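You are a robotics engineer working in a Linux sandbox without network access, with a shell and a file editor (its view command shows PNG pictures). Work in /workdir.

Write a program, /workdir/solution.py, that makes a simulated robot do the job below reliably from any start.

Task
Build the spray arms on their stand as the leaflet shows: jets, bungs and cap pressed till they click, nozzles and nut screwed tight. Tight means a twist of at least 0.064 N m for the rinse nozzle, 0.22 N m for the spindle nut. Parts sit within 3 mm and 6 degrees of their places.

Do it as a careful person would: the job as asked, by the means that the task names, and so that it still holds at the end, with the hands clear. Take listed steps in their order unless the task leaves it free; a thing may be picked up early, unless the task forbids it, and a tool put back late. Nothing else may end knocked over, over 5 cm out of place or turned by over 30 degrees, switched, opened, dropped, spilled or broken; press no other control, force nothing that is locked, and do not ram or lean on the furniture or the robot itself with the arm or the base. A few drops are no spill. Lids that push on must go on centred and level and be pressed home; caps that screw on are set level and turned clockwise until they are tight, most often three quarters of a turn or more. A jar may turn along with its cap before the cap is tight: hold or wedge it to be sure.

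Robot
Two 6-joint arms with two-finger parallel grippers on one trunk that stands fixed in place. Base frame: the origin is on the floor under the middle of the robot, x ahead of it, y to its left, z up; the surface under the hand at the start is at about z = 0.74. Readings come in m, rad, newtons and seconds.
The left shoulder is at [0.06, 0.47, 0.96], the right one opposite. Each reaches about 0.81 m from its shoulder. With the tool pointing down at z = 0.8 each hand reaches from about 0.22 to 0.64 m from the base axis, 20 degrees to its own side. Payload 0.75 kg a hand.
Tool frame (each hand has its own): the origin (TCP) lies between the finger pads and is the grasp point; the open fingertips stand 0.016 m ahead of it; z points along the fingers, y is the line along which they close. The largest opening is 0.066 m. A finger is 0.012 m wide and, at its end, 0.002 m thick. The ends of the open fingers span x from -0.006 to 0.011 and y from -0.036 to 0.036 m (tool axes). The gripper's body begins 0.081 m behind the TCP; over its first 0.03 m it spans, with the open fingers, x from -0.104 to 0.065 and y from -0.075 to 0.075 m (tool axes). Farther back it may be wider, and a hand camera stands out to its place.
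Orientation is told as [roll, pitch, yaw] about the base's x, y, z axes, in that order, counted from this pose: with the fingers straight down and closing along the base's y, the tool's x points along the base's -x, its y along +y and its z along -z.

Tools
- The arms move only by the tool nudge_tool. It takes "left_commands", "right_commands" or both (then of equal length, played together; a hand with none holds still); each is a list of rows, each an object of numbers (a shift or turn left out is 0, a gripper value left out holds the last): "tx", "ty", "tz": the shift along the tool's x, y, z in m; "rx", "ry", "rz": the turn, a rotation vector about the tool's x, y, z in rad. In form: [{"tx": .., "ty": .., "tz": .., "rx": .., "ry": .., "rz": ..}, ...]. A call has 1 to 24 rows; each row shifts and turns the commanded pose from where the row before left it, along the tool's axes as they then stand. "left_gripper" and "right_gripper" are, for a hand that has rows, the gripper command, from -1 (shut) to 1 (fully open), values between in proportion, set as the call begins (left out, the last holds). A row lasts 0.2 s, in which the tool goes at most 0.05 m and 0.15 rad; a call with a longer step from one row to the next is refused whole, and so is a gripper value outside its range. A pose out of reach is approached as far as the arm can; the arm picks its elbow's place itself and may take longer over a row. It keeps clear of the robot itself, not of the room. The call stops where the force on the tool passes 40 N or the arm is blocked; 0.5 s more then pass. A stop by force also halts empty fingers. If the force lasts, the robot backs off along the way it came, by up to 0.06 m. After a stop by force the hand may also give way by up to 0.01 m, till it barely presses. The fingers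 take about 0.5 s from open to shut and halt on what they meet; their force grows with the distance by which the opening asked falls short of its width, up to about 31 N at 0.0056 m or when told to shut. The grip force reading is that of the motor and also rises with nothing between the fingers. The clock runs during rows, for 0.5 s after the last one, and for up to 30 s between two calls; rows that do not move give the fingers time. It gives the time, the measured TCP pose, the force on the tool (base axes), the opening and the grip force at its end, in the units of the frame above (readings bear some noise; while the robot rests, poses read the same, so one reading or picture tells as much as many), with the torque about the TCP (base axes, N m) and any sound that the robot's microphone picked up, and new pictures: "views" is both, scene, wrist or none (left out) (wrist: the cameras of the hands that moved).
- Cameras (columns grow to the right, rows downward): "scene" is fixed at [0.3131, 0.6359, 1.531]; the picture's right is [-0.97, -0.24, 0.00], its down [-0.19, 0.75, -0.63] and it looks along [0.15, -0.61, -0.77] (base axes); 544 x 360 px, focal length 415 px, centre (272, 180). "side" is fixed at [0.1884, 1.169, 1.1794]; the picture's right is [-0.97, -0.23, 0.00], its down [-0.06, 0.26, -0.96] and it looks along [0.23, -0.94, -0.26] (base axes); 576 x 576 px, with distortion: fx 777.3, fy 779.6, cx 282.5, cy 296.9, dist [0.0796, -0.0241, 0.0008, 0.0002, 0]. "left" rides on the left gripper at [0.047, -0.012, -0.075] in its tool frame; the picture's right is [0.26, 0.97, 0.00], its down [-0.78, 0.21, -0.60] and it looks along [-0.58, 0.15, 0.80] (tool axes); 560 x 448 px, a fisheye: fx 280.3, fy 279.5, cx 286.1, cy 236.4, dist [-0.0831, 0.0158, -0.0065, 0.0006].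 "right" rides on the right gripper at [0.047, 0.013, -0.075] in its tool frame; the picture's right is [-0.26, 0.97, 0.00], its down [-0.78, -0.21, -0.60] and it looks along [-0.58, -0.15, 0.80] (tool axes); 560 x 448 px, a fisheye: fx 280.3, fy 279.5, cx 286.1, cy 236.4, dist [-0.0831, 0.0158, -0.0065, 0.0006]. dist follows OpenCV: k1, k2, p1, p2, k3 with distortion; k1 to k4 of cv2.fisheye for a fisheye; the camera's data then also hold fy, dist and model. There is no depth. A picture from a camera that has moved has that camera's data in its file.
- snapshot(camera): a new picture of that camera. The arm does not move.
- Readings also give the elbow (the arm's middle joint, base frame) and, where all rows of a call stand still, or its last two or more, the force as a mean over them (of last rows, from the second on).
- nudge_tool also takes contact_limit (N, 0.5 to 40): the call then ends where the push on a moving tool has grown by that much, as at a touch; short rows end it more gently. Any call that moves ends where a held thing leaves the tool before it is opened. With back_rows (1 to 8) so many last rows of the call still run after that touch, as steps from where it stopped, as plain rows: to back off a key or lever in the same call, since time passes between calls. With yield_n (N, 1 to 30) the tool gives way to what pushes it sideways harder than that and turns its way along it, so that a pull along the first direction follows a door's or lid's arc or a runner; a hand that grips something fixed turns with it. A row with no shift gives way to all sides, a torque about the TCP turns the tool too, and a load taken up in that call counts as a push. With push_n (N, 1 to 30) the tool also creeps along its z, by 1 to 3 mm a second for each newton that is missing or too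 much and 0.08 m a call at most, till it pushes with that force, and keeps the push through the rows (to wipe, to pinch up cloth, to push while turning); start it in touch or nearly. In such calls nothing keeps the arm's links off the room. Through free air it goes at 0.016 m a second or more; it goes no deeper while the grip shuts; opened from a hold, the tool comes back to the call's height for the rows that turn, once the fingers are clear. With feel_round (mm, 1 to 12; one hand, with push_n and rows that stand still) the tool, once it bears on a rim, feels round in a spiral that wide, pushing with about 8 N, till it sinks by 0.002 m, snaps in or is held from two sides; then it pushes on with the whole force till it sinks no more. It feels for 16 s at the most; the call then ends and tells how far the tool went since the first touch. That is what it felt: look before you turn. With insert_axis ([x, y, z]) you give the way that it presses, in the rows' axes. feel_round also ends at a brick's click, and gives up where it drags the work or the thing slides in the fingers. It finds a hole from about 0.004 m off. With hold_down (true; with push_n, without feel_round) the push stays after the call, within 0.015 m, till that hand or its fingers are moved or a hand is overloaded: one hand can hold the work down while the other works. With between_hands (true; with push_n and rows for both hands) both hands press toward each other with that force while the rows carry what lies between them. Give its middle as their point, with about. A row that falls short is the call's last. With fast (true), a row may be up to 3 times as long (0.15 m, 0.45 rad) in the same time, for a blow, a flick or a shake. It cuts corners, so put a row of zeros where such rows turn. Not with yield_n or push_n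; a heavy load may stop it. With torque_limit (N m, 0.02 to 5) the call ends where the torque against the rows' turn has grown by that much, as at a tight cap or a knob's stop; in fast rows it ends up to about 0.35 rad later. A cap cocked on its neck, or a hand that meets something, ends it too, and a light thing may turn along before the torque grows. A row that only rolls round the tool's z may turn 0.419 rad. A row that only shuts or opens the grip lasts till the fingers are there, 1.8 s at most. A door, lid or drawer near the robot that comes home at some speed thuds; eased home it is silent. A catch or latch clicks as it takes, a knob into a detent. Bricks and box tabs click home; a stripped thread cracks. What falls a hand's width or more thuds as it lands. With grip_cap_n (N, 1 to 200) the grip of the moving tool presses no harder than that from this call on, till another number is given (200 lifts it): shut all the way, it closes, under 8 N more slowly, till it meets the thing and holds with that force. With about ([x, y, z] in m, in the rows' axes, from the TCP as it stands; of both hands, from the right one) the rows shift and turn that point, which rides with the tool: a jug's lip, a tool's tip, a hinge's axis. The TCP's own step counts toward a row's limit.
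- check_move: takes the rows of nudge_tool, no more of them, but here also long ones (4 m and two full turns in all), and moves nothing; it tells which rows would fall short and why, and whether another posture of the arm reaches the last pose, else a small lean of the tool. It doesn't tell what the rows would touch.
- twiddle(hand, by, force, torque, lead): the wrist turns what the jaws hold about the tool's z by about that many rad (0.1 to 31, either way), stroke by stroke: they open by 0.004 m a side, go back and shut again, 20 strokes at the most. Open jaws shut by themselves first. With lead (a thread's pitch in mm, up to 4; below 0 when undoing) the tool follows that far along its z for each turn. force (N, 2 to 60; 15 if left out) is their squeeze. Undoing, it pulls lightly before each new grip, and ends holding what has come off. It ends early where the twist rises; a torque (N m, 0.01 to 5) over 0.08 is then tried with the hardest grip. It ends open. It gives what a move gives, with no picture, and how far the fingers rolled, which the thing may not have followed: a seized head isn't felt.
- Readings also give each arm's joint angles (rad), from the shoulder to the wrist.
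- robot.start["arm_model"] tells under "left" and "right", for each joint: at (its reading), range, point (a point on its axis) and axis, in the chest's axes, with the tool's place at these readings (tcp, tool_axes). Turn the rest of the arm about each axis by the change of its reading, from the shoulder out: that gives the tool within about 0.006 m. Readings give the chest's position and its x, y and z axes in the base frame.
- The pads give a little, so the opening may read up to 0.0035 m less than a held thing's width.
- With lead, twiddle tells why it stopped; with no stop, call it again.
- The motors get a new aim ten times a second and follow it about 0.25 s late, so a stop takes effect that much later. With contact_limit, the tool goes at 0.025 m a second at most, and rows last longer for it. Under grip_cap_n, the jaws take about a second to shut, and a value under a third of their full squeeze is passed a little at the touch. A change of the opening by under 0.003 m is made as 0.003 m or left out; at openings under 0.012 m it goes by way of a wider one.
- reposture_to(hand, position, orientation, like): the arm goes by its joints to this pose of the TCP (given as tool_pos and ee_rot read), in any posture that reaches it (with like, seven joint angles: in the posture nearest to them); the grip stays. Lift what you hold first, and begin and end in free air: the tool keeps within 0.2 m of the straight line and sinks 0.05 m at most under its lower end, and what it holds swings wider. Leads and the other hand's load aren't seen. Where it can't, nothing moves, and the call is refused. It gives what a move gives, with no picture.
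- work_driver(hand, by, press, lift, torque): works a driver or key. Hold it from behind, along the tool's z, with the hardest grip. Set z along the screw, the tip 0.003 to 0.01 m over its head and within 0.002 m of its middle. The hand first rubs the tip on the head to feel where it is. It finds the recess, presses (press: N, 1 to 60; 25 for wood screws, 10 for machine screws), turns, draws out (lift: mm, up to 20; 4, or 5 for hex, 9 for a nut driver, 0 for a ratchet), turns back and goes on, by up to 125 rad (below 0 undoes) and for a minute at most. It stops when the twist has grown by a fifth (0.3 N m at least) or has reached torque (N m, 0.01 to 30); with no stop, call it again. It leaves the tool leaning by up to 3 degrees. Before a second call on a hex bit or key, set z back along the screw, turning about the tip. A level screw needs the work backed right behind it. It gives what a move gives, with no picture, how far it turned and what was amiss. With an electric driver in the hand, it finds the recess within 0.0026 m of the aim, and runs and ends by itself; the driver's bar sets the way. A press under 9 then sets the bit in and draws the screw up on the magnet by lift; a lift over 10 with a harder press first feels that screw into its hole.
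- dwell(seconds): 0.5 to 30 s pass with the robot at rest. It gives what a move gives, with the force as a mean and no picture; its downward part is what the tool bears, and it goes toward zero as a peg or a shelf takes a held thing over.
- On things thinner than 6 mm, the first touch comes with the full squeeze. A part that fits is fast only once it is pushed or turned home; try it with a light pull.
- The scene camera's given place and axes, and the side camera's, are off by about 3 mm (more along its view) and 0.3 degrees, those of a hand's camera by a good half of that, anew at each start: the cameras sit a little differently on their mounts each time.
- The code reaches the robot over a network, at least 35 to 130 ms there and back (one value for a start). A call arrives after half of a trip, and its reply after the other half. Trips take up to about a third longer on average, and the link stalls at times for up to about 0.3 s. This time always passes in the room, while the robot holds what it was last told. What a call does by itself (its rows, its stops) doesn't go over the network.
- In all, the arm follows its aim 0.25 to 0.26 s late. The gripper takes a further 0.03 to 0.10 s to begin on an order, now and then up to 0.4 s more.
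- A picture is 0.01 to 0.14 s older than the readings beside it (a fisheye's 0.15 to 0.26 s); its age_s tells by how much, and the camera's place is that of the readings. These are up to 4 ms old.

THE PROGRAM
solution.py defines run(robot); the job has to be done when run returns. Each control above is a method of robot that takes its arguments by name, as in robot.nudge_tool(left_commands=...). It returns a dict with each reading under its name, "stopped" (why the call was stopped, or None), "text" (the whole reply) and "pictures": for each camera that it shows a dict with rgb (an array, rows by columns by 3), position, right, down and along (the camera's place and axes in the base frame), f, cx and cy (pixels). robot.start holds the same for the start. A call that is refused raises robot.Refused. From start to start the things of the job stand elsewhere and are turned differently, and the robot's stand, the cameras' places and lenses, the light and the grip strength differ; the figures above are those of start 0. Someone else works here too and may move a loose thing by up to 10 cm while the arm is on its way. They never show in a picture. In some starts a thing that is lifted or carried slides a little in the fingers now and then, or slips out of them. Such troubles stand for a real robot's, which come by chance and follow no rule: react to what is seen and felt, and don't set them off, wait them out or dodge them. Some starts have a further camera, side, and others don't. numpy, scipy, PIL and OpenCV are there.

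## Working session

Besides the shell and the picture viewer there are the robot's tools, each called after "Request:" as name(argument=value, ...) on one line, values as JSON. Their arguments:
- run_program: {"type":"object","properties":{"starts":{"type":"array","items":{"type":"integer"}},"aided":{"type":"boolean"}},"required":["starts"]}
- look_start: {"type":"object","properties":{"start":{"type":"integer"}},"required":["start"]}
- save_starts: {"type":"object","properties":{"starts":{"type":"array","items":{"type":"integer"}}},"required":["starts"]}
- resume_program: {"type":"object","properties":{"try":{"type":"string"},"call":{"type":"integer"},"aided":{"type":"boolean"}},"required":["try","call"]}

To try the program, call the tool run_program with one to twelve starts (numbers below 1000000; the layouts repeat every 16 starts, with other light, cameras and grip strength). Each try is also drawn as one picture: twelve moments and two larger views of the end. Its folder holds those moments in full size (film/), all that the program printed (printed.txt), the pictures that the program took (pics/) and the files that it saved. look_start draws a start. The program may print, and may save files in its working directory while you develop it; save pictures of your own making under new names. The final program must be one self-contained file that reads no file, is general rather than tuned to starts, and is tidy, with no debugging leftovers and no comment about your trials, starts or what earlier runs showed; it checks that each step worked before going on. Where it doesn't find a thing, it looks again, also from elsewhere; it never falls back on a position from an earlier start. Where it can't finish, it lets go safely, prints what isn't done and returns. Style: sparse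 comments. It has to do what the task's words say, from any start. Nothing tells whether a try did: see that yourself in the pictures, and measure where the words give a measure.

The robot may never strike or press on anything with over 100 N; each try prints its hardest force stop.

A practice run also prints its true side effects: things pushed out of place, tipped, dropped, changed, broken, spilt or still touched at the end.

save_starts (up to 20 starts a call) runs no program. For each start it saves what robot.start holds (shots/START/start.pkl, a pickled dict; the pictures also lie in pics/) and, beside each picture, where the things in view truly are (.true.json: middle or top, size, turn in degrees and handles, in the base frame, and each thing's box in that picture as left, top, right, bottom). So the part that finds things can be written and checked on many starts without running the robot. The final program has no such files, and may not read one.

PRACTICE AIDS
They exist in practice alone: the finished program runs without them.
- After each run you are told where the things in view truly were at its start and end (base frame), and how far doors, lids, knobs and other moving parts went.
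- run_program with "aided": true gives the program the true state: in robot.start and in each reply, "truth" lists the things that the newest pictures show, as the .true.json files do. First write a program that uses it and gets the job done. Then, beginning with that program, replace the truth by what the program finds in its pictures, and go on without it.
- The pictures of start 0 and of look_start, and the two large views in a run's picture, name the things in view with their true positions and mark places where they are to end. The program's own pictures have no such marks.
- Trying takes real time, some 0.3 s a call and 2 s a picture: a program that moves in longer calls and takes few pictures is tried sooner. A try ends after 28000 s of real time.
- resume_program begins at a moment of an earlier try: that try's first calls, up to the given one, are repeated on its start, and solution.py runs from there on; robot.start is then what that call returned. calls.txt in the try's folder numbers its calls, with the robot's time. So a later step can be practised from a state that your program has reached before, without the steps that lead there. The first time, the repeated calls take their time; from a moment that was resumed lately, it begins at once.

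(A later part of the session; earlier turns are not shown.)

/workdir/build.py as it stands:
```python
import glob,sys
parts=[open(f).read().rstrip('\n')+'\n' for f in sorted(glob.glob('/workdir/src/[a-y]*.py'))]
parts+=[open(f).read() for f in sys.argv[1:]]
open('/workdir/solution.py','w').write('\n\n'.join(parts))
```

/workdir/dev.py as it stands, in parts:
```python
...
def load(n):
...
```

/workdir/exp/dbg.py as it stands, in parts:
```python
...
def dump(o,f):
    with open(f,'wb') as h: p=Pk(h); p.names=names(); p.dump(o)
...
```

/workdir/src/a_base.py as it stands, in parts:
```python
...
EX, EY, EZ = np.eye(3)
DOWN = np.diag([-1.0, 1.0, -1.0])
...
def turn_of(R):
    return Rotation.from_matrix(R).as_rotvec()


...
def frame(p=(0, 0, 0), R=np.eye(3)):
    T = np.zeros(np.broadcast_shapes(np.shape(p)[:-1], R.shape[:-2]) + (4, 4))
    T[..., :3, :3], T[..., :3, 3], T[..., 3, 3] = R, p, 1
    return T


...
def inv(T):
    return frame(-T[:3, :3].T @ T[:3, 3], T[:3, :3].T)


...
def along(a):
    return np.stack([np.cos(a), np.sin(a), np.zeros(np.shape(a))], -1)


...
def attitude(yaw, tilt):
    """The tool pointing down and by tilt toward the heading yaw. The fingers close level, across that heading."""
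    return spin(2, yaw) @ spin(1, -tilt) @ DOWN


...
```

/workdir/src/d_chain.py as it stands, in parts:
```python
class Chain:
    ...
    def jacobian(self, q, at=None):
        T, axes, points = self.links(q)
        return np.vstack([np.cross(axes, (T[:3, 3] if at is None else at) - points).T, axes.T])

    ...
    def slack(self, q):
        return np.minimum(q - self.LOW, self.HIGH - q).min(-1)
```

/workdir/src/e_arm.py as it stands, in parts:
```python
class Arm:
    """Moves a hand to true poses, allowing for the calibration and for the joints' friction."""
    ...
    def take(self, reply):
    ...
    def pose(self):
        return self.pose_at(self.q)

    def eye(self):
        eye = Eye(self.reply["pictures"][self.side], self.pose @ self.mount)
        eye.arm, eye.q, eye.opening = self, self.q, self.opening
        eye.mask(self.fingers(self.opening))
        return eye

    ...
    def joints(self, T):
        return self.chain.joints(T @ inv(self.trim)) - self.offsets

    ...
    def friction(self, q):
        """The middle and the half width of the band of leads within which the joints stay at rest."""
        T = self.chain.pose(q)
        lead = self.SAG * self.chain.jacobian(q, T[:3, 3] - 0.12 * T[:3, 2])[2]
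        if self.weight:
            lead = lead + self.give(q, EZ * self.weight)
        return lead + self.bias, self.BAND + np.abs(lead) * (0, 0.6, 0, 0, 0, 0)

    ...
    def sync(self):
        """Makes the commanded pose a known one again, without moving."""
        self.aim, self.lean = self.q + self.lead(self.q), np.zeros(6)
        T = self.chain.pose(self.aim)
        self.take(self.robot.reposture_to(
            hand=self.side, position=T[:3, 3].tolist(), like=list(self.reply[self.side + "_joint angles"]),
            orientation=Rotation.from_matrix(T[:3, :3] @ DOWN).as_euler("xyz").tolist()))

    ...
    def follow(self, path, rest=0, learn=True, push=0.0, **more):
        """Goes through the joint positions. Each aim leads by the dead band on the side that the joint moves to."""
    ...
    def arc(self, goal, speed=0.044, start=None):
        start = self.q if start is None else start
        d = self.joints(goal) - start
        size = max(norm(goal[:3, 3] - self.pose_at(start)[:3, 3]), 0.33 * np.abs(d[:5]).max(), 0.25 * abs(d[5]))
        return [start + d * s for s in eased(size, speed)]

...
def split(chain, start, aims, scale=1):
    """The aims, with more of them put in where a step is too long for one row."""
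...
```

```bash
cd /workdir && python3 -c "
import pickle,numpy as np
np.set_printoptions(precision=0,suppress=True,linewidth=220)
for run in ('013_start9','013_start16'):
  D=[d for d in pickle.load(open('runs/%s/D.pkl'%run,'rb')) if d['side']=='left']
  for k in (0,1,3):
    S=D[27*k+1:27*k+27]
    print(run,k,'q',np.round(S[0]['q']*57.3))
    for j in (0,1,2):
        print(' j',j,'aim',' '.join('%5.1f'%(1e3*(d['aim'][j]-S[0]['q'][j])) for d in S))
        print('     q  ',' '.join('%5.1f'%(1e3*(d['q'][j]-S[0]['q'][j])) for d in S))
"
```

```text
013_start9 0 q [ 4. 31. 86. -1. 64.  3.]
 j 0 aim   1.3   1.3   1.3   1.3   1.3   1.3   1.3   1.3   1.3   1.3   1.3   1.3   1.3   1.3   1.3   3.7   6.1   8.4  10.7  13.1   9.6   6.1   2.5  -1.0  -4.5  -8.1
     q     0.0  -0.4  -0.4  -0.3  -0.1  -0.1  -0.1   1.3   1.2   1.4   1.2   1.5   1.6   2.1   2.0   2.4   5.0   5.1   8.2  10.0  10.4   6.5   3.8   0.7  -0.1  -5.1
 j 1 aim  -1.0   1.7   4.5   7.2   9.9  12.7   7.2   1.7  -3.8  -9.2 -14.7 -20.1 -25.5 -30.9 -36.2 -34.0 -31.7 -29.5 -27.2 -24.9 -28.3 -31.7 -35.1 -38.5 -41.9 -45.3
     q     0.0   1.7   2.1   3.6  11.8  12.9  13.6  13.9  13.9  12.4  11.8   7.2   0.4  -5.3 -12.4 -12.5 -13.3 -13.3 -13.2 -13.7 -13.9 -13.8 -13.9 -15.4 -20.5 -22.0
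 j 2 aim   9.3   8.8   8.2   7.5   6.9   6.3   7.6   8.8  10.0  11.2  12.3  13.4  14.5  15.5  16.5  13.0   9.6   6.1   2.6  -0.9   4.4   9.6  14.8  20.0  25.1  30.3
     q     0.0   1.7   5.2   5.0   8.4   7.7   7.3   7.0   7.0   8.9   8.6   8.8   8.8   8.9  12.1  12.1  12.5  12.3   9.1   8.8   8.6   8.4  10.5  17.2  24.2  28.2
013_start9 1 q [ 7. 26. 94.  0. 56. -5.]
 j 0 aim   2.5   2.5   2.5   2.5   2.5   2.5   2.5   2.5   2.5   2.5   2.5   2.5   2.5   2.5   2.5   5.0   7.4   9.9  12.3  14.8  11.1   7.4   3.7   0.0  -3.7  -7.4
     q     0.0   0.2  -0.1   0.1   0.3   0.3   0.3   0.2   0.2   0.3  -0.0   0.4   0.3   0.1  -0.2   0.2   2.0   5.2   8.2  10.6  10.7  10.5   6.3   0.6  -1.8  -4.7
 j 1 aim   2.1   5.0   7.9  10.9  13.8  16.7  10.8   5.0  -0.8  -6.6 -12.4 -18.1 -23.9 -29.6 -35.3 -33.0 -30.6 -28.3 -26.0 -23.6 -27.1 -30.6 -34.1 -37.6 -41.1 -44.6
     q     0.0   4.9   5.0   9.4  13.1  13.5  13.6  13.9  13.7  13.7   6.9   3.0  -2.5  -8.0 -13.0 -13.1 -13.4 -14.3 -14.6 -14.5 -14.4 -14.5 -14.4 -16.0 -21.3 -25.3
 j 2 aim   5.5   4.8   4.2   3.5   2.8   2.2   3.5   4.9   6.2   7.5   8.7   9.9  11.1  12.3  13.4  10.0   6.6   3.2  -0.2  -3.6   1.5   6.6  11.6  16.7  21.7  26.8
     q     0.0  -0.1   2.2   2.6   3.5   3.5   3.3   3.6   9.1   9.2  12.3  12.3  12.2  13.7  13.9  13.8  13.4  13.0   8.6   4.6   4.0   4.3  12.2  15.3  19.0  24.6
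013_start9 3 q [-19.  24. 101. -19.  34.  51.]
 j 0 aim   3.3   3.3   3.3   3.3   3.3   3.3   3.3   3.3   3.3   3.3   3.3   3.3   3.3   3.3   3.3   5.6   7.8  10.0  12.3  14.5  11.1   7.8   4.4   1.0  -2.3  -5.7
     q     0.0   0.2   0.4   0.5   0.4   0.5   0.6   1.0   0.6   0.9   0.6   0.2   0.6   0.4   0.7   0.7   1.6   5.7   7.5  10.7  11.9  10.1   5.3   2.1  -0.4  -4.8
 j 1 aim   7.2   9.9  12.5  15.2  17.9  20.5  15.2   9.8   4.5  -0.8  -6.1 -11.3 -16.6 -21.8 -27.0 -24.7 -22.4 -20.2 -17.9 -15.6 -19.0 -22.4 -25.8 -29.2 -32.7 -36.1
     q     0.0   3.3   5.6   9.0  11.0  14.6  14.7  14.7  14.8  15.2  13.0  10.8   2.2  -3.7  -6.9  -7.7  -8.2  -8.1  -8.6  -9.0  -9.0  -9.2  -9.0 -12.3 -15.3 -19.5
 j 2 aim   6.1   5.6   5.0   4.4   3.8   3.3   4.5   5.6   6.8   7.9   8.9  10.0  11.0  12.0  13.0   9.9   6.8   3.7   0.6  -2.5   2.1   6.8  11.4  16.0  20.6  25.2
     q     0.0   0.7   1.0   1.0   1.3   1.2   1.5   1.4   1.4   1.7   3.3   3.3   3.8   4.5   4.9   5.1   5.7   5.4   5.3   2.9   3.0   3.2   4.8  11.8  12.2  17.2
013_start16 0 q [-11.  34.  85.  -1.  62.  29.]
 j 0 aim  -4.2  -4.2  -4.2  -4.2  -4.2  -4.2  -4.2  -4.2  -4.2  -4.2  -4.2  -4.2  -4.2  -4.2  -4.2  -1.9   0.4   2.7   5.0   7.3   3.9   0.4  -3.0  -6.5 -10.0 -13.5
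     q     0.0  -0.4  -0.0  -0.5  -0.5  -1.6  -2.2  -2.2  -2.2  -2.2  -2.2  -2.0  -2.7  -2.3  -1.7  -2.0  -1.9  -0.1   3.0   5.9   6.0   2.7   1.9  -4.1  -6.9 -10.4
 j 1 aim   3.1   5.9   8.6  11.4  14.1  16.9  11.4   5.9   0.4  -5.1 -10.6 -16.0 -21.5 -26.9 -32.3 -30.2 -28.0 -25.8 -23.6 -21.4 -24.7 -28.0 -31.2 -34.5 -37.7 -41.0
     q     0.0   2.5   3.8   3.9   7.1  14.0  13.9  14.2  13.8  13.1  11.1   8.1   2.3  -1.9  -9.5 -11.8 -12.1 -11.7 -11.7 -12.2 -12.4 -12.7 -13.8 -15.5 -15.2 -16.3
 j 2 aim   7.3   6.6   5.8   5.1   4.4   3.6   5.1   6.6   8.1   9.5  10.9  12.2  13.6  14.9  16.1  12.7   9.2   5.7   2.2  -1.3   4.0   9.2  14.4  19.6  24.7  29.9
     q     0.0   0.2   1.5   5.4   5.3   5.1   5.2   4.8   5.1   5.7   7.6   8.6   8.6   9.1   9.1  11.5  11.5  10.3   8.7   7.0   6.8   6.7  12.2  17.4  17.3  20.7
013_start16 1 q [  6.  30.  95.   9.  32. -36.]
 j 0 aim  -1.6  -1.6  -1.6  -1.6  -1.6  -1.6  -1.6  -1.6  -1.6  -1.6  -1.6  -1.6  -1.6  -1.6  -1.6   0.5   2.6   4.7   6.7   8.8   5.7   2.6  -0.5  -3.7  -6.9 -10.0
     q     0.0  -0.2  -0.1  -0.1  -0.3  -0.3  -0.3   0.2   0.3   0.1   3.2   1.6   2.0   2.1   1.7   1.7   2.1   4.1   7.8   8.6   8.6   7.4   6.3   1.5  -0.3  -5.6
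 j 1 aim  -0.3   2.3   4.8   7.3   9.8  12.4   7.3   2.2  -2.8  -7.9 -12.9 -17.9 -22.9 -27.9 -32.8 -30.3 -27.9 -25.4 -22.9 -20.4 -24.1 -27.9 -31.6 -35.3 -39.0 -42.7
     q     0.0   0.2   5.6   6.4   8.4  11.0  11.7  11.8  11.2  10.9  10.9   8.9   5.5  -3.2  -5.7  -5.9  -5.7  -6.7  -7.1  -7.1  -7.1  -7.2  -7.2  -9.9 -12.0 -17.5
 j 2 aim   1.8   1.2   0.6  -0.1  -0.7  -1.4  -0.1   1.2   2.5   3.8   5.0   6.2   7.4   8.5   9.6   6.1   2.5  -1.0  -4.6  -8.2  -2.8   2.5   7.8  13.1  18.4  23.7
     q     0.0   1.8   1.9   1.9   1.9   1.7   1.5   1.5   2.1   2.1   1.8   2.3   3.0   7.4   8.3   8.2   6.7   7.2   7.1   5.0   4.4   4.2   4.0   7.1  12.2  23.5
013_start16 3 q [-24.  36.  86.  18.  27. -40.]
 j 0 aim  -0.1  -0.1  -0.1  -0.1  -0.1  -0.1  -0.1  -0.1  -0.1  -0.1  -0.1  -0.1  -0.1  -0.1  -0.1   1.8   3.7   5.5   7.4   9.2   6.5   3.7   0.9  -1.9  -4.7  -7.6
     q     0.0   0.1  -0.0  -0.2   0.5  -0.1   0.0  -0.1  -0.3  -0.2  -0.4  -0.1   0.5   1.0   1.0   2.2   3.3   3.4   3.8   6.7   6.6   6.7   3.3   3.0  -1.1  -3.9
 j 1 aim   7.6   9.8  12.1  14.3  16.6  18.9  14.3   9.8   5.3   0.9  -3.6  -8.0 -12.5 -16.9 -21.3 -18.7 -16.1 -13.5 -10.9  -8.3 -12.2 -16.1 -20.0 -23.9 -27.8 -31.6
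     q     0.0   1.7   4.3   6.2   7.8  11.2  11.2  11.0  11.3  11.1  11.2  10.5  10.6   3.8   2.4   1.7   1.1   0.8   1.2   0.8   0.9   0.8   0.7  -4.6  -7.7 -10.3
 j 2 aim   3.4   2.9   2.3   1.7   1.1   0.5   1.7   2.9   4.1   5.2   6.3   7.3   8.4   9.4  10.4   6.5   2.7  -1.2  -5.0  -8.9  -3.1   2.7   8.5  14.2  19.9  25.7
     q     0.0   0.1   0.7   1.0   0.9   1.3   1.6   1.3   1.5   1.9   2.2   3.2   2.7   7.3   8.5   8.5   8.9   8.5   2.0   1.6   1.5   3.5   3.4  13.9  17.2  21.7
```

```bash
cd /workdir && sed -n '1,62p' runs/026_start10/log.txt | cut -c1-200 | grep -v "wide arm("; echo; sed -n '5,50p' runs/026_start0/log.txt | cut -c1-200
```

```text
--- s001 call 0 t 0 cpu 1
survey   @0 0s
  stand stand(583,-19,743 t0 h90 tr1) trays [tray(530,-289,742 t0 h-1 tr1),tray(543,276,742 t0 h-1 tr1)]
--- s002 call 24 t 80 cpu 41
haul   @24 80s
  best_haul  [L,R] 1.57  @24 80s
    -> [R,[494,-19,808 y90 t20],[338,5,808 y86 t20]]
  fit#1 fit_stand 0.84 345 [ 0.2 -0.3  0.2 -2.  -2.5  0.   0.3  0.2 -1.9] 
  settle [1.9 0.9 2.1] -> [-0.3 -0.  -1. ] 2
  grip 0.0 w11.9 g32 F[-0.  0. -1.]
  pull R [-156.   24.    0.] [ -0.   -0.  -62.6]  @29 120s
    lead [-10.4  -3.1   0.4] w12.2 g32 F[20.  8.  1.]
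    lead [-11.3  -1.6   0.4] w12.2 g32 F[18.  3.  1.]
    lead [-11.    0.    0.4] w11.9 g32 F[19.  3. -1.]
    heard None stopped stopped in row 3 (right hand): the arm was blocked; the commanded pose is now the measured one @33
    !! Trouble the right arm was stopped: stopped in row 3 (right hand): the arm was blocked; the commanded pose is now the measured one
recover   @33 125s
  grip 21.4 w21.8 g0 F[ 1.  2. -0.]
--- s003 call 36 t 128 cpu 42
haul   @36 128s
  best_haul  [L,R] 1.54  @36 128s
    -> [R,[448,-21,808 y88 t10],[341,3,808 y85 t10]]
  fit#2 fit_stand 0.85 397 [ 0.1 -0.3  0.4 -2.7 -1.7 -2.6  0.3  0.1  4.6] 
  settle [ 0.5 -0.4  0.5] -> [ 0.5 -0.4  0.5] 0
  grip 0.0 w11.9 g32 F[-2. -2.  3.]
  pull R [-108.   24.    0.] [ -0.    0.  -58.4]  @39 134s
    lead [-6.  -1.   0.7] w11.9 g32 F[18.  3.  2.]
    lead [-10.5  -0.4   0.2] w11.9 g32 F[18.  2.  2.]
    lead [-8.2  0.7  0.4] w11.9 g32 F[19.  0. -1.]
    heard None stopped stopped in row 3 (right hand): the arm was blocked; the commanded pose is now the measured one @43
    !! Trouble the right arm was stopped: stopped in row 3 (right hand): the arm was blocked; the commanded pose is now the measured one
recover   @43 139s
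  grip 21.4 w21.8 g0 F[ 2.  3. -0.]
--- s004 call 46 t 142 cpu 43
haul   @46 142s
  best_haul  [L,R] 1.53  @46 142s
    -> [R,[416,-20,807 y87 t5],[344,4,807 y84 t5]]
  fit#3 fit_stand 0.85 421 [-0.1  0.   0.4 -4.5 -1.6 -1.7 -0.  -0.1  4.1] 
  settle [ 0.5 -0.3  0.3] -> [ 0.5 -0.3  0.3] 0
  grip 0.0 w11.9 g32 F[-2. -2.  4.]
  pull R [-72.  24.   0.] [  0.  -0. -61.]  @49 148s
    lead [-3.   0.3  0.5] w11.9 g32 F[18.  7. -3.]
    lead [-8.9  1.2  0.4] w11.9 g32 F[18. -0. -2.]
    heard None stopped stopped in row 3 (right hand): the arm was blocked; the commanded pose is now the measured one @52
    !! Trouble the right arm was stopped: stopped in row 3 (right hand): the arm was blocked; the commanded pose is now the measured one
recover   @52 152s
  grip 21.4 w21.8 g0 F[ 1.  2. -0.]
--- s005 call 55 t 155 cpu 44
pick R ring(532,-228,752 t0 h0 tr1) 4  @55 155s
  fit#4 pick 0.97 72 [-0.9  0.1 -0.8  2.5  1.8 -0. ] 
  settle [0.7 0.2 0.6] -> [0.7 0.2 0.6] 0
  grip 25.0 w30.3 g31 F[2. 0. 5.]
  fit#5 check_held 0.83 43 [-1.4 -0.3 -0.4  1.8 11.8 -0.6] 
  -> True [531,-227,796 y70 t21] cost 0.4
place R goal ring x0 z24  @59 165s
  fit#6 check_held 0.83 43 [ 0.1  0.  -0.1 -0.3  2.7  0.1] 
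  fit#7 fit_stand 0.85 394 [-0.2 -0.2  0.7 -1.9 -0.1 -0.7  0.2 -0.2  1.8] 
  insert R goal ring x0 z24 [487,-25,763 y87 t0] False  @60 170s
    settle [0.3 0.1 0.6] -> [0.3 0.1 0.6] 0
    -> True [ 0.6 -0.3 -0.3] [486,-27,781 y67 t21] w30.3 g32 F[0. 1. 3.]
  grip 39.8 w40.5 g0 F[0. 0. 3.]

--- s002 call 26 t 91 cpu 41
haul   @26 91s
  best_haul  [L,R] -1.58  @26 91s
    -> [R,[368,-38,807 y90 t0],[248,10,807 y82 t0]]
  fit#1 fit_stand 0.89 465 [ 0.1  0.2  0.6  2.3 -1.6 -0.1  0.2 -0.1  0.8] 
  settle [ 0.3  0.6 -0. ] -> [ 0.3  0.6 -0. ] 0
  grip 0.0 w11.8 g31 F[0. 1. 7.]
  pull R [-120.   48.    0.] [   0.     0.  -130.6]  @29 128s
    lead [-1.8  0.4 -0.1] w12.2 g31 F[17.  5. -4.]
    lead [-8.8  3.1  0.2] w12.2 g31 F[16.  0. -6.]
    lead [-9.1  3.3  0.1] w12.2 g31 F[18. -3.  3.]
    heard None stopped stopped in row 3 (right hand): the arm was blocked; the commanded pose is now the measured one @33
    !! Trouble the right arm was stopped: stopped in row 3 (right hand): the arm was blocked; the commanded pose is now the measured one
recover   @33 134s
  grip 21.3 w22.0 g0 F[-0. -0. -1.]
--- s003 call 36 t 137 cpu 42
haul   @36 137s
  best_haul  [L,R] -1.63  @36 137s
    -> [R,[338,-29,807 y86 t0],[254,19,807 y79 t0]]
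  fit#2 fit_stand 0.88 459 [ 0.1 -0.3  0.1  1.7 -2.2 -0.6 -0.3 -0.1  0.1] 
  settle [1.  1.  0.4] -> [1.  1.  0.4] 0
  grip 0.0 w11.8 g31 F[-0.  2.  6.]
  pull R [-84.  48.   0.] [   0.     0.  -122.9]  @39 142s
    lead [-1.1  1.3 -0.1] w11.8 g31 F[14. -5.  2.]
    lead [-7.5  4.9  0.2] w12.2 g30 F[ 13. -10.   8.]
    lead [-19.4  11.2   0.3] w11.8 g31 F[13. -5. -2.]
    lead [-12.1   6.7   0.1] w12.2 g31 F[ 12. -12.  -3.]
    lead [-18.4   9.5   0.3] w12.2 g31 F[ 12. -14.   2.]
    lead [-19.4  10.5   0.3] w12.2 g31 F[  9.  -8. -10.]
    lead [-15.9   7.3   0.5] w12.2 g32 F[ 7. -9. -8.]
    lead [ 3.8 -1.8  0.3] w11.8 g31 F[-15.   1.  -3.]
    lead [ 8.3 -2.6  0.3] w11.8 g31 F[-16.  -1.  -2.]
  grip 30.0 w30.0 g0 F[1. 2. 0.]
  fit#3 fit_stand 0.90 519 [ 0.  -0.1  0.8  0.4  0.5 -0.1 -1.1 -0.8 -1.2] 
  best_haul  [L,R] -1.63  @52 160s
    -> None
  -> stand(343,-2,743 t0 h-101 tr1) strain 0.4
--- s004 call 52 t 160 cpu 44
pick R ring(438,-266,755 t0 h0 tr1) 69  @52 160s
  fit#4 pick 0.97 58 [-1.3 -0.3 -1.3  8.2 -1.4 -0. ] 
  settle [0.4 1.1 0.3] -> [ 0.6  0.6 -0.1] 3
  grip 25.0 w30.4 g30 F[ 2.  3. -1.]
  fit#5 check_held 0.81 38 [  0.5  -0.1  -0.2   0.5 -20.    0.2] 
  -> True [437,-260,795 y80 t-15] cost 0.2
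place R goal ring x0 z24  @59 172s
  fit#6 check_held 0.71 34 [-0.  -0.1  0.2  0.6  7.6  0.2] 
```

View /workdir/start0/pics/000_side.png

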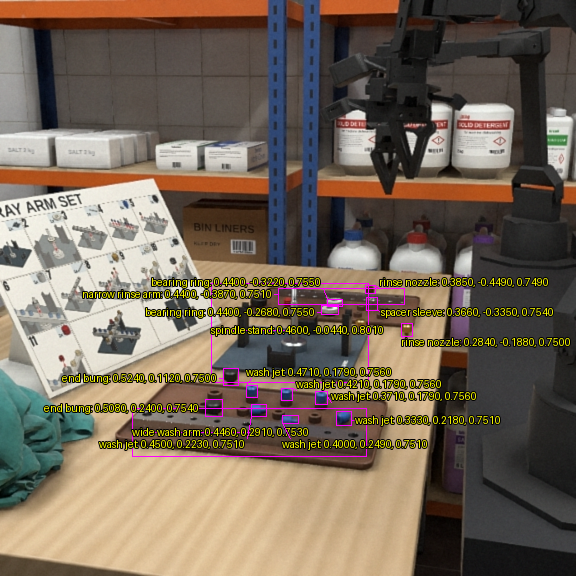

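```bash
cd /workdir && grep -n "grip 8.0" runs/026_start4/log.txt | head; grep -n "grip 8.0" runs/026_start10/log.txt | head; cat > exp/e14.py <<'EOF'
import pickle
def rows_of(a,poses,last=None):
    last=a.chain.pose(a.aim) if last is None else last; rows=[]
    for T in poses:
        st=inv(last)@T; rows.append(dict(zip(("tx","ty","tz","rx","ry","rz"),np.r_[st[:3,3],turn_of(st[:3,:3])].tolist()))); last=T
    return rows
def run(robot):
    arms=[Arm(robot,s) for s in('left','right')]; rng=np.random.default_rng(int(abs(robot.start['left_tool_pos'][0])*1e5)); D=[]; C=[]
    for a,sg in zip(arms,(1,-1)): a.sync(); a.follow(a.arc(frame((0.3,sg*0.36,0.97),DOWN)))
    while len(C)<130:
        k=int(rng.integers(2)); a=arms[k]; sg=1-2*k
        R=attitude(rng.uniform(-3.14,3.14),rng.uniform(-1.05,1.05)); p=np.array([0.42,sg*rng.uniform(-.15,.55),rng.uniform(.76,.9)])
        poses=[frame(p-EX*d,R) for d in np.arange(0,.36,.02)]
        Q=a.joints(np.array(poses)); ok=a.chain.slack(Q)>0.03
        idx=np.nonzero(ok)[0]
        if len(idx)<5: continue
        n=idx[0]
        while n+1<len(ok) and ok[n+1] and np.abs(Q[n+1]-Q[n]).max()<.5: n+=1
        if n-idx[0]<4 or poses[idx[0]][0,3]<.33 or poses[n][0,3]>.3: continue
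        way=[a.chain.pose(a.aim+(Q[idx[0]]-a.aim)*s) for s in np.arange(1,7)/6]+poses[idx[0]+1:n+1]
        try: r=robot.check_move(**{a.side+'_commands':rows_of(a,way)}); txt=r['text']
        except robot.Refused as e: txt='REFUSED '+str(e)
        C.append(dict(side=a.side,way=way,text=txt))
    pickle.dump(C,open('C.pkl','wb'))
    def both(paths,tag,rest=0):
        kw={}
        for a,p in zip(arms,paths):
            kw[a.side+'_commands']=rows_of(a,[a.chain.pose(q) for q in split(a.chain,a.aim,p)])
        n=max(map(len,kw.values()))+rest
        for k in kw: kw[k]+=[{'tx':0.}]*(n-len(kw[k]))
        for f in range(0,n,24): r=robot.nudge_tool(**{k:v[f:f+24] for k,v in kw.items()})
        for a,p in zip(arms,paths):
            q0,a0=a.q,a.aim; a.take(r); a.aim=p[-1]; D.append(dict(side=a.side,tag=tag,q0=q0,a0=a0,q=a.q,aim=a.aim,fr=a.friction(a.q),J=a.chain.jacobian(a.q),t=r['time']))
    for k in range(6):
        G=[]
        for a,sg in zip(arms,(1,-1)):
            while 1:
                az=-sg*rng.uniform(-.2,.45); tilt=rng.uniform(0,.7)*(k%2); r=rng.uniform(.42,.62)+.2*np.sin(tilt)
                T=frame(a.chain.shoulder*(1,1,0)+along(az)*r+EZ*rng.uniform(.895,.91),attitude(az+rng.uniform(-.7,.7),tilt)); q=a.joints(T)
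                if a.chain.slack(q)>.1 and abs(q[4])>.35 and T[0,3]<.60 and sg*T[1,3]>.14: break
            G.append(q)
        both([a.arc(a.chain.pose(q),start=a.aim) for a,q in zip(arms,G)],'go')
        S=[np.array([rng.choice([-1,1]),1,rng.choice([-1,1]),rng.choice([-1,1]),rng.choice([-1,1]),rng.choice([-1,1])]) for a in arms]
        for name,back,shares in (('step8',8,[1]),('step20',20,[1]),('ramp20',20,[.5,.85,1]),('slow12',12,[.25,.5,.75,.9,1])):
            for i in range(5):
                P=[]
                for a,q,s in zip(arms,G,S):
                    lead,band=a.friction(q); b=back*1e-3*np.array([.6,1,1,1,1,1])*s
                    P.append([q+lead-s*band-b]*2+[q+lead+s*band-b*(1-h) for h in shares])
                both(P,(k,name,i))
        for i in range(3):
            P=[]
            for a,q,s in zip(arms,G,S):
                lead,band=a.friction(a.q); c=a.q+lead; e=np.eye(6)[1]
                P.append([c+e*(band[1]+h*.012) for h in (.4,.8,1)] if i<2 else [c-e*(band[1]+.024)]*2)
            both(P,(k,'shoulder',i))
        for name in('dith',):
            for i in range(4):
                P=[]
                for a,q,s in zip(arms,G,S):
                    lead,band=a.friction(q)
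                    P.append([q+lead+s*band*h for h in (-2.2,2.0,-1.8,1.6,-1.4,1.2,-1.0,.8,0)])
                both(P,(k,name,i))
    pickle.dump(D,open('D.pkl','wb'))
EOF
cat src/[a-e]*.py src/f_models.py > /tmp/lib.py; grep -n "^FINGER" src/*.py; python3 build.py exp/e14.py; python3 -c "import solution"
```

```text
75:  grip 8.0 w13.3 g32 F[ 0. -1.  0.]
99:  grip 8.0 w13.3 g33 F[-0.  0.  1.]
123:  grip 8.0 w13.6 g22 F[ 5. -5.  0.]
144:  grip 8.0 w13.6 g21 F[-3.  0.  0.]
170:  grip 8.0 w13.9 g21 F[ 1. -0.  2.]
206:  grip 8.0 w13.6 g33 F[-0.  1. -1.]
220:  grip 8.0 w13.9 g20 F[-2.  1.  1.]
95:  grip 8.0 w13.9 g20 F[-1.  2.  2.]
116:  grip 8.0 w13.6 g32 F[0. 1. 5.]
137:  grip 8.0 w13.6 g21 F[-0. -0.  0.]
166:  grip 8.0 w13.6 g21 F[-0. -0.  0.]
192:  grip 8.0 w13.6 g21 F[0. 0. 1.]
229:  grip 8.0 w13.6 g20 F[ 0. -0.  2.]
243:  grip 8.0 w13.6 g32 F[ 1.  3. -0.]
src/c_eye.py:1:FINGER = [np.array(piece) * MM for piece in (
```

Request:
run_program(starts=[0,4,10], aided=true)

```text
start 0: the program ran to its end; ended at 303 s after 302 calls; force stops 0; side effects: none; picture: runs/027_start0/film.png
truly, at the start (base frame, m): spindle stand middle [0.46, -0.044, 0.801], turned -90.0 degrees; wide wash arm middle [0.446, 0.291, 0.753], turned 0.0 degrees; narrow rinse arm middle [0.44, -0.387, 0.751], turned 0.0 degrees; bearing ring middle [0.44, -0.268, 0.755], turned 90.0 degrees; bearing ring middle [0.44, -0.322, 0.755], turned 90.0 degrees; spacer sleeve middle [0.366, -0.335, 0.754], turned 13.0 degrees; wash jet middle [0.333, 0.218, 0.751], turned -66.0 degrees; wash jet middle [0.371, 0.179, 0.756], turned 90.0 degrees; wash jet middle [0.4, 0.249, 0.751], turned -153.0 degrees; wash jet middle [0.421, 0.179, 0.756], turned 90.0 degrees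; wash jet middle [0.45, 0.223, 0.751], turned -123.0 degrees; wash jet middle [0.471, 0.179, 0.756], turned 90.0 degrees; end bung middle [0.508, 0.24, 0.754], turned -103.0 degrees; end bung middle [0.524, 0.112, 0.75], turned 56.0 degrees; rinse nozzle middle [0.284, -0.188, 0.75], turned 81.0 degrees; rinse nozzle middle [0.385, -0.449, 0.749], turned -178.0 degrees
truly, at the end (base frame, m): spindle stand middle [0.46, -0.044, 0.801], turned -90.0 degrees; wide wash arm middle [0.446, 0.291, 0.753], turned 0.0 degrees; narrow rinse arm middle [0.44, -0.387, 0.751], turned 0.0 degrees; bearing ring middle [0.44, -0.268, 0.755], turned 90.0 degrees; bearing ring middle [0.44, -0.322, 0.755], turned 90.0 degrees; spacer sleeve middle [0.366, -0.335, 0.754], turned 13.0 degrees; wash jet middle [0.333, 0.218, 0.751], turned -66.0 degrees; wash jet middle [0.371, 0.179, 0.756], turned 90.0 degrees; wash jet middle [0.4, 0.249, 0.751], turned -153.0 degrees; wash jet middle [0.421, 0.179, 0.756], turned 90.0 degrees; wash jet middle [0.45, 0.223, 0.751], turned -123.0 degrees; wash jet middle [0.471, 0.179, 0.756], turned 90.0 degrees; end bung middle [0.508, 0.24, 0.754], turned -103.0 degrees; end bung middle [0.524, 0.112, 0.75], turned 56.0 degrees; rinse nozzle middle [0.284, -0.188, 0.75], turned 81.0 degrees; rinse nozzle middle [0.385, -0.449, 0.749], turned -178.0 degrees

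start 4: the program ran to its end; ended at 287 s after 302 calls; force stops 0; side effects: none; picture: runs/027_start4/film.png
truly, at the start (base frame, m): spindle stand middle [0.48, -0.089, 0.801], turned 34.0 degrees; wide wash arm middle [0.442, 0.245, 0.753], turned 0.0 degrees; narrow rinse arm middle [0.44, -0.437, 0.751], turned 0.0 degrees; bearing ring middle [0.44, -0.318, 0.755], turned 90.0 degrees; bearing ring middle [0.44, -0.372, 0.755], turned 90.0 degrees; spacer sleeve middle [0.5, -0.318, 0.754], turned 90.0 degrees; wash jet middle [0.44, 0.194, 0.751], turned 95.0 degrees; wash jet middle [0.367, 0.133, 0.756], turned 90.0 degrees; wash jet middle [0.336, 0.201, 0.751], turned 53.0 degrees; wash jet middle [0.417, 0.133, 0.756], turned 90.0 degrees; wash jet middle [0.491, 0.191, 0.751], turned 137.0 degrees; wash jet middle [0.467, 0.133, 0.756], turned 90.0 degrees; end bung middle [0.416, 0.282, 0.754], turned -81.0 degrees; end bung middle [0.522, 0.133, 0.756], turned 90.0 degrees; rinse nozzle middle [0.395, -0.336, 0.754], turned 169.0 degrees; rinse nozzle middle [0.368, -0.264, 0.75], turned 175.0 degrees
truly, at the end (base frame, m): spindle stand middle [0.48, -0.089, 0.801], turned 34.0 degrees; wide wash arm middle [0.442, 0.245, 0.753], turned 0.0 degrees; narrow rinse arm middle [0.44, -0.437, 0.751], turned 0.0 degrees; bearing ring middle [0.44, -0.318, 0.755], turned 90.0 degrees; bearing ring middle [0.44, -0.372, 0.755], turned 90.0 degrees; spacer sleeve middle [0.5, -0.318, 0.754], turned 90.0 degrees; wash jet middle [0.44, 0.194, 0.751], turned 95.0 degrees; wash jet middle [0.367, 0.133, 0.756], turned 90.0 degrees; wash jet middle [0.336, 0.201, 0.751], turned 53.0 degrees; wash jet middle [0.417, 0.133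, 0.756], turned 90.0 degrees; wash jet middle [0.491, 0.191, 0.751], turned 137.0 degrees; wash jet middle [0.467, 0.133, 0.756], turned 90.0 degrees; end bung middle [0.416, 0.282, 0.754], turned -81.0 degrees; end bung middle [0.522, 0.133, 0.756], turned 90.0 degrees; rinse nozzle middle [0.395, -0.336, 0.754], turned 169.0 degrees; rinse nozzle middle [0.368, -0.264, 0.75], turned 175.0 degrees

start 10: the program ran to its end; ended at 308 s after 302 calls; force stops 0; side effects: none; picture: runs/027_start10/film.png
truly, at the start (base frame, m): spindle stand middle [0.582, -0.014, 0.801], turned -89.0 degrees; wide wash arm middle [0.54, 0.332, 0.753], turned 0.0 degrees; narrow rinse arm middle [0.532, -0.342, 0.751], turned 0.0 degrees; bearing ring middle [0.533, -0.223, 0.755], turned 90.0 degrees; bearing ring middle [0.533, -0.277, 0.755], turned 90.0 degrees; spacer sleeve middle [0.567, -0.156, 0.75], turned 136.0 degrees; wash jet middle [0.448, 0.293, 0.751], turned -49.0 degrees; wash jet middle [0.465, 0.22, 0.756], turned 90.0 degrees; wash jet middle [0.515, 0.265, 0.756], turned 90.0 degrees; wash jet middle [0.515, 0.22, 0.756], turned 90.0 degrees; wash jet middle [0.596, 0.263, 0.751], turned -57.0 degrees; wash jet middle [0.565, 0.22, 0.756], turned 90.0 degrees; end bung middle [0.514, 0.392, 0.75], turned -110.0 degrees; end bung middle [0.653, 0.135, 0.75], turned -57.0 degrees; rinse nozzle middle [0.485, -0.247, 0.754], turned -32.0 degrees; rinse nozzle middle [0.475, -0.408, 0.749], turned 9.0 degrees
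truly, at the end (base frame, m): spindle stand middle [0.582, -0.014, 0.801], turned -89.0 degrees; wide wash arm middle [0.54, 0.332, 0.753], turned 0.0 degrees; narrow rinse arm middle [0.532, -0.342, 0.751], turned 0.0 degrees; bearing ring middle [0.533, -0.223, 0.755], turned 90.0 degrees; bearing ring middle [0.533, -0.277, 0.755], turned 90.0 degrees; spacer sleeve middle [0.567, -0.156, 0.75], turned 136.0 degrees; wash jet middle [0.448, 0.293, 0.751], turned -49.0 degrees; wash jet middle [0.465, 0.22, 0.756], turned 90.0 degrees; wash jet middle [0.515, 0.265, 0.756], turned 90.0 degrees; wash jet middle [0.515, 0.22, 0.756], turned 90.0 degrees; wash jet middle [0.596, 0.263, 0.751], turned -57.0 degrees; wash jet middle [0.565, 0.22, 0.756], turned 90.0 degrees; end bung middle [0.514, 0.392, 0.75], turned -110.0 degrees; end bung middle [0.653, 0.135, 0.75], turned -57.0 degrees; rinse nozzle middle [0.485, -0.247, 0.754], turned -32.0 degrees; rinse nozzle middle [0.475, -0.408, 0.749], turned 9.0 degrees
```

```bash
cd /workdir && cat > an1.py <<'EOF'
import pickle,numpy as np,collections,re
np.set_printoptions(precision=1,suppress=True,linewidth=220)
D=[]
for s in (0,4,10): D+=[dict(d,s=s) for d in pickle.load(open('runs/027_start%d/D.pkl'%s,'rb'))]
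G=collections.defaultdict(list)
for d in D:
    if d['tag']!='go': G[(d['tag'][1],d['s'],d['side'],d['tag'][0])].append(d)
for name in ('step8','step20','ramp20','slow12','dith'):
    V=[];P=[];M=[]
    for k,g in G.items():
        if k[0]==name:
            Q=np.array([d['q'] for d in g[1:]]); V.append(Q.var(0,ddof=1)); J=g[0]['J'][:3]
            rad=np.array([np.cos(Q[0,0]),np.sin(Q[0,0]),0]); B=np.array([rad,np.cross([0,0,1],rad),[0,0,1]])
            P.append(((Q@J.T)@B.T).var(0,ddof=1))
            lead,band=g[0]['fr']; s=np.sign(g[1]['aim']-g[1]['q']-lead); M.append((np.abs(g[1]['aim']-Q.mean(0)-lead)-band))
    print(name,'sd q',np.sqrt(np.mean(V,0))*1e3,'sd rad/tan/z',np.round(np.sqrt(np.mean(P,0))*1e3,2),'excess lead',np.mean(M,0)*1e3,np.std(M,0)*1e3)
for i in range(3):
    Q=np.array([g[i]['q']-g[i]['q0'] for k,g in G.items() if k[0]=='shoulder']); print('shoulder',i,Q.mean(0)*1e3,Q.std(0)*1e3)
C=pickle.load(open('runs/027_start0/C.pkl','rb'))
for c in C[:12]: print(c['side'],len(c['way']),c['text'][:500].replace('\n',' | '))
EOF
python3 an1.py
```

```text
step8 sd q [1.7 2.6 4.5 2.2 3.8 3. ] sd rad/tan/z [0.7 0.7 0.8] excess lead [1.3 2.1 1.7 0.8 1.7 1.4] [2.5 3.9 6.4 2.5 4.3 2.7]
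step20 sd q [2.1 3.4 5.7 2.6 4.5 3.3] sd rad/tan/z [0.8 0.9 0.9] excess lead [1.  1.4 3.4 1.2 2.7 0.9] [2.8 6.  7.8 3.  4.7 3.7]
ramp20 sd q [1.5 2.1 3.9 2.1 3.2 2.9] sd rad/tan/z [0.7 0.6 0.7] excess lead [1.4 1.5 1.5 1.  2.2 1.1] [2.5 4.5 5.5 3.1 4.  3. ]
slow12 sd q [1.3 1.7 3.3 2.  2.9 2.4] sd rad/tan/z [0.7 0.5 0.7] excess lead [1.6 1.1 0.3 1.3 1.6 1.3] [2.4 4.3 5.7 3.  4.  2.9]
dith sd q [1.  2.1 3.7 2.  2.7 2.9] sd rad/tan/z [0.8 0.5 0.9] excess lead [ 1.  -8.3 -1.1  0.3  0.5  1. ] [2.7 3.8 6.1 2.7 3.7 3.6]
shoulder 0 [-1.3  9.7  2.5  1.7 -3.4 -2.5] [2.3 4.6 6.4 2.7 5.6 3.3]
shoulder 1 [-1.2 10.2  2.1  1.6 -3.3 -1.8] [2.4 4.6 5.8 2.9 4.9 3.1]
shoulder 2 [ -1.3 -24.5   0.8   1.7  -0.   -2.3] [2.5 5.9 5.9 3.  4.8 3.5]
right 23 right hand would fall short: row 18, 19, 20, 21, 22, 23 (row 18: the arm would meet the robot's body; short by 0.012 m and 0.0 rad; no clear posture reaches the last pose from here)
right 23 right hand would fall short: row 17, 18, 19, 20, 21, 22, 23 (row 17: the arm would meet the robot's body; short by 0.017 m and 0.0 rad; no clear posture reaches the last pose from here)
left 23 every row is in reach
right 23 right hand would fall short: row 15, 16, 17, 18, 19, 20, 21, 22, 23 (row 15: the arm would meet the robot's body; short by 0.009 m and 0.0 rad; no clear posture reaches the last pose from here)
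left 12 every row is in reach
right 23 every row is in reach
left 23 left hand would fall short: row 23 (row 23: the arm would meet the robot's body; short by 0.013 m and 0.0 rad; no clear posture reaches the last pose from here; it does with the tool turned by [0.175, -0.192, 0.0] rad about the base axes)
right 19 right hand would fall short: row 16, 17, 18, 19 (row 16: the arm would meet the robot's body; short by 0.02 m and 0.0 rad; no clear posture reaches the last pose from here)
right 23 right hand would fall short: row 17, 18, 19, 20, 21, 22, 23 (row 17: the arm would meet the robot's body; short by 0.019 m and 0.0 rad; no clear posture reaches the last pose from here)
right 18 right hand would fall short: row 16, 17, 18 (row 16: the arm would meet the robot's body; short by 0.018 m and 0.0 rad; no clear posture reaches the last pose from here)
left 23 left hand would fall short: row 17, 18, 19, 20, 21, 22, 23 (row 17: the arm would meet the robot's body; short by 0.015 m and 0.0 rad; no clear posture reaches the last pose from here)
left 20 left hand would fall short: row 17, 18, 19, 20 (row 17: the arm would meet the robot's body; short by 0.019 m and 0.0 rad; no clear posture reaches the last pose from here)
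```

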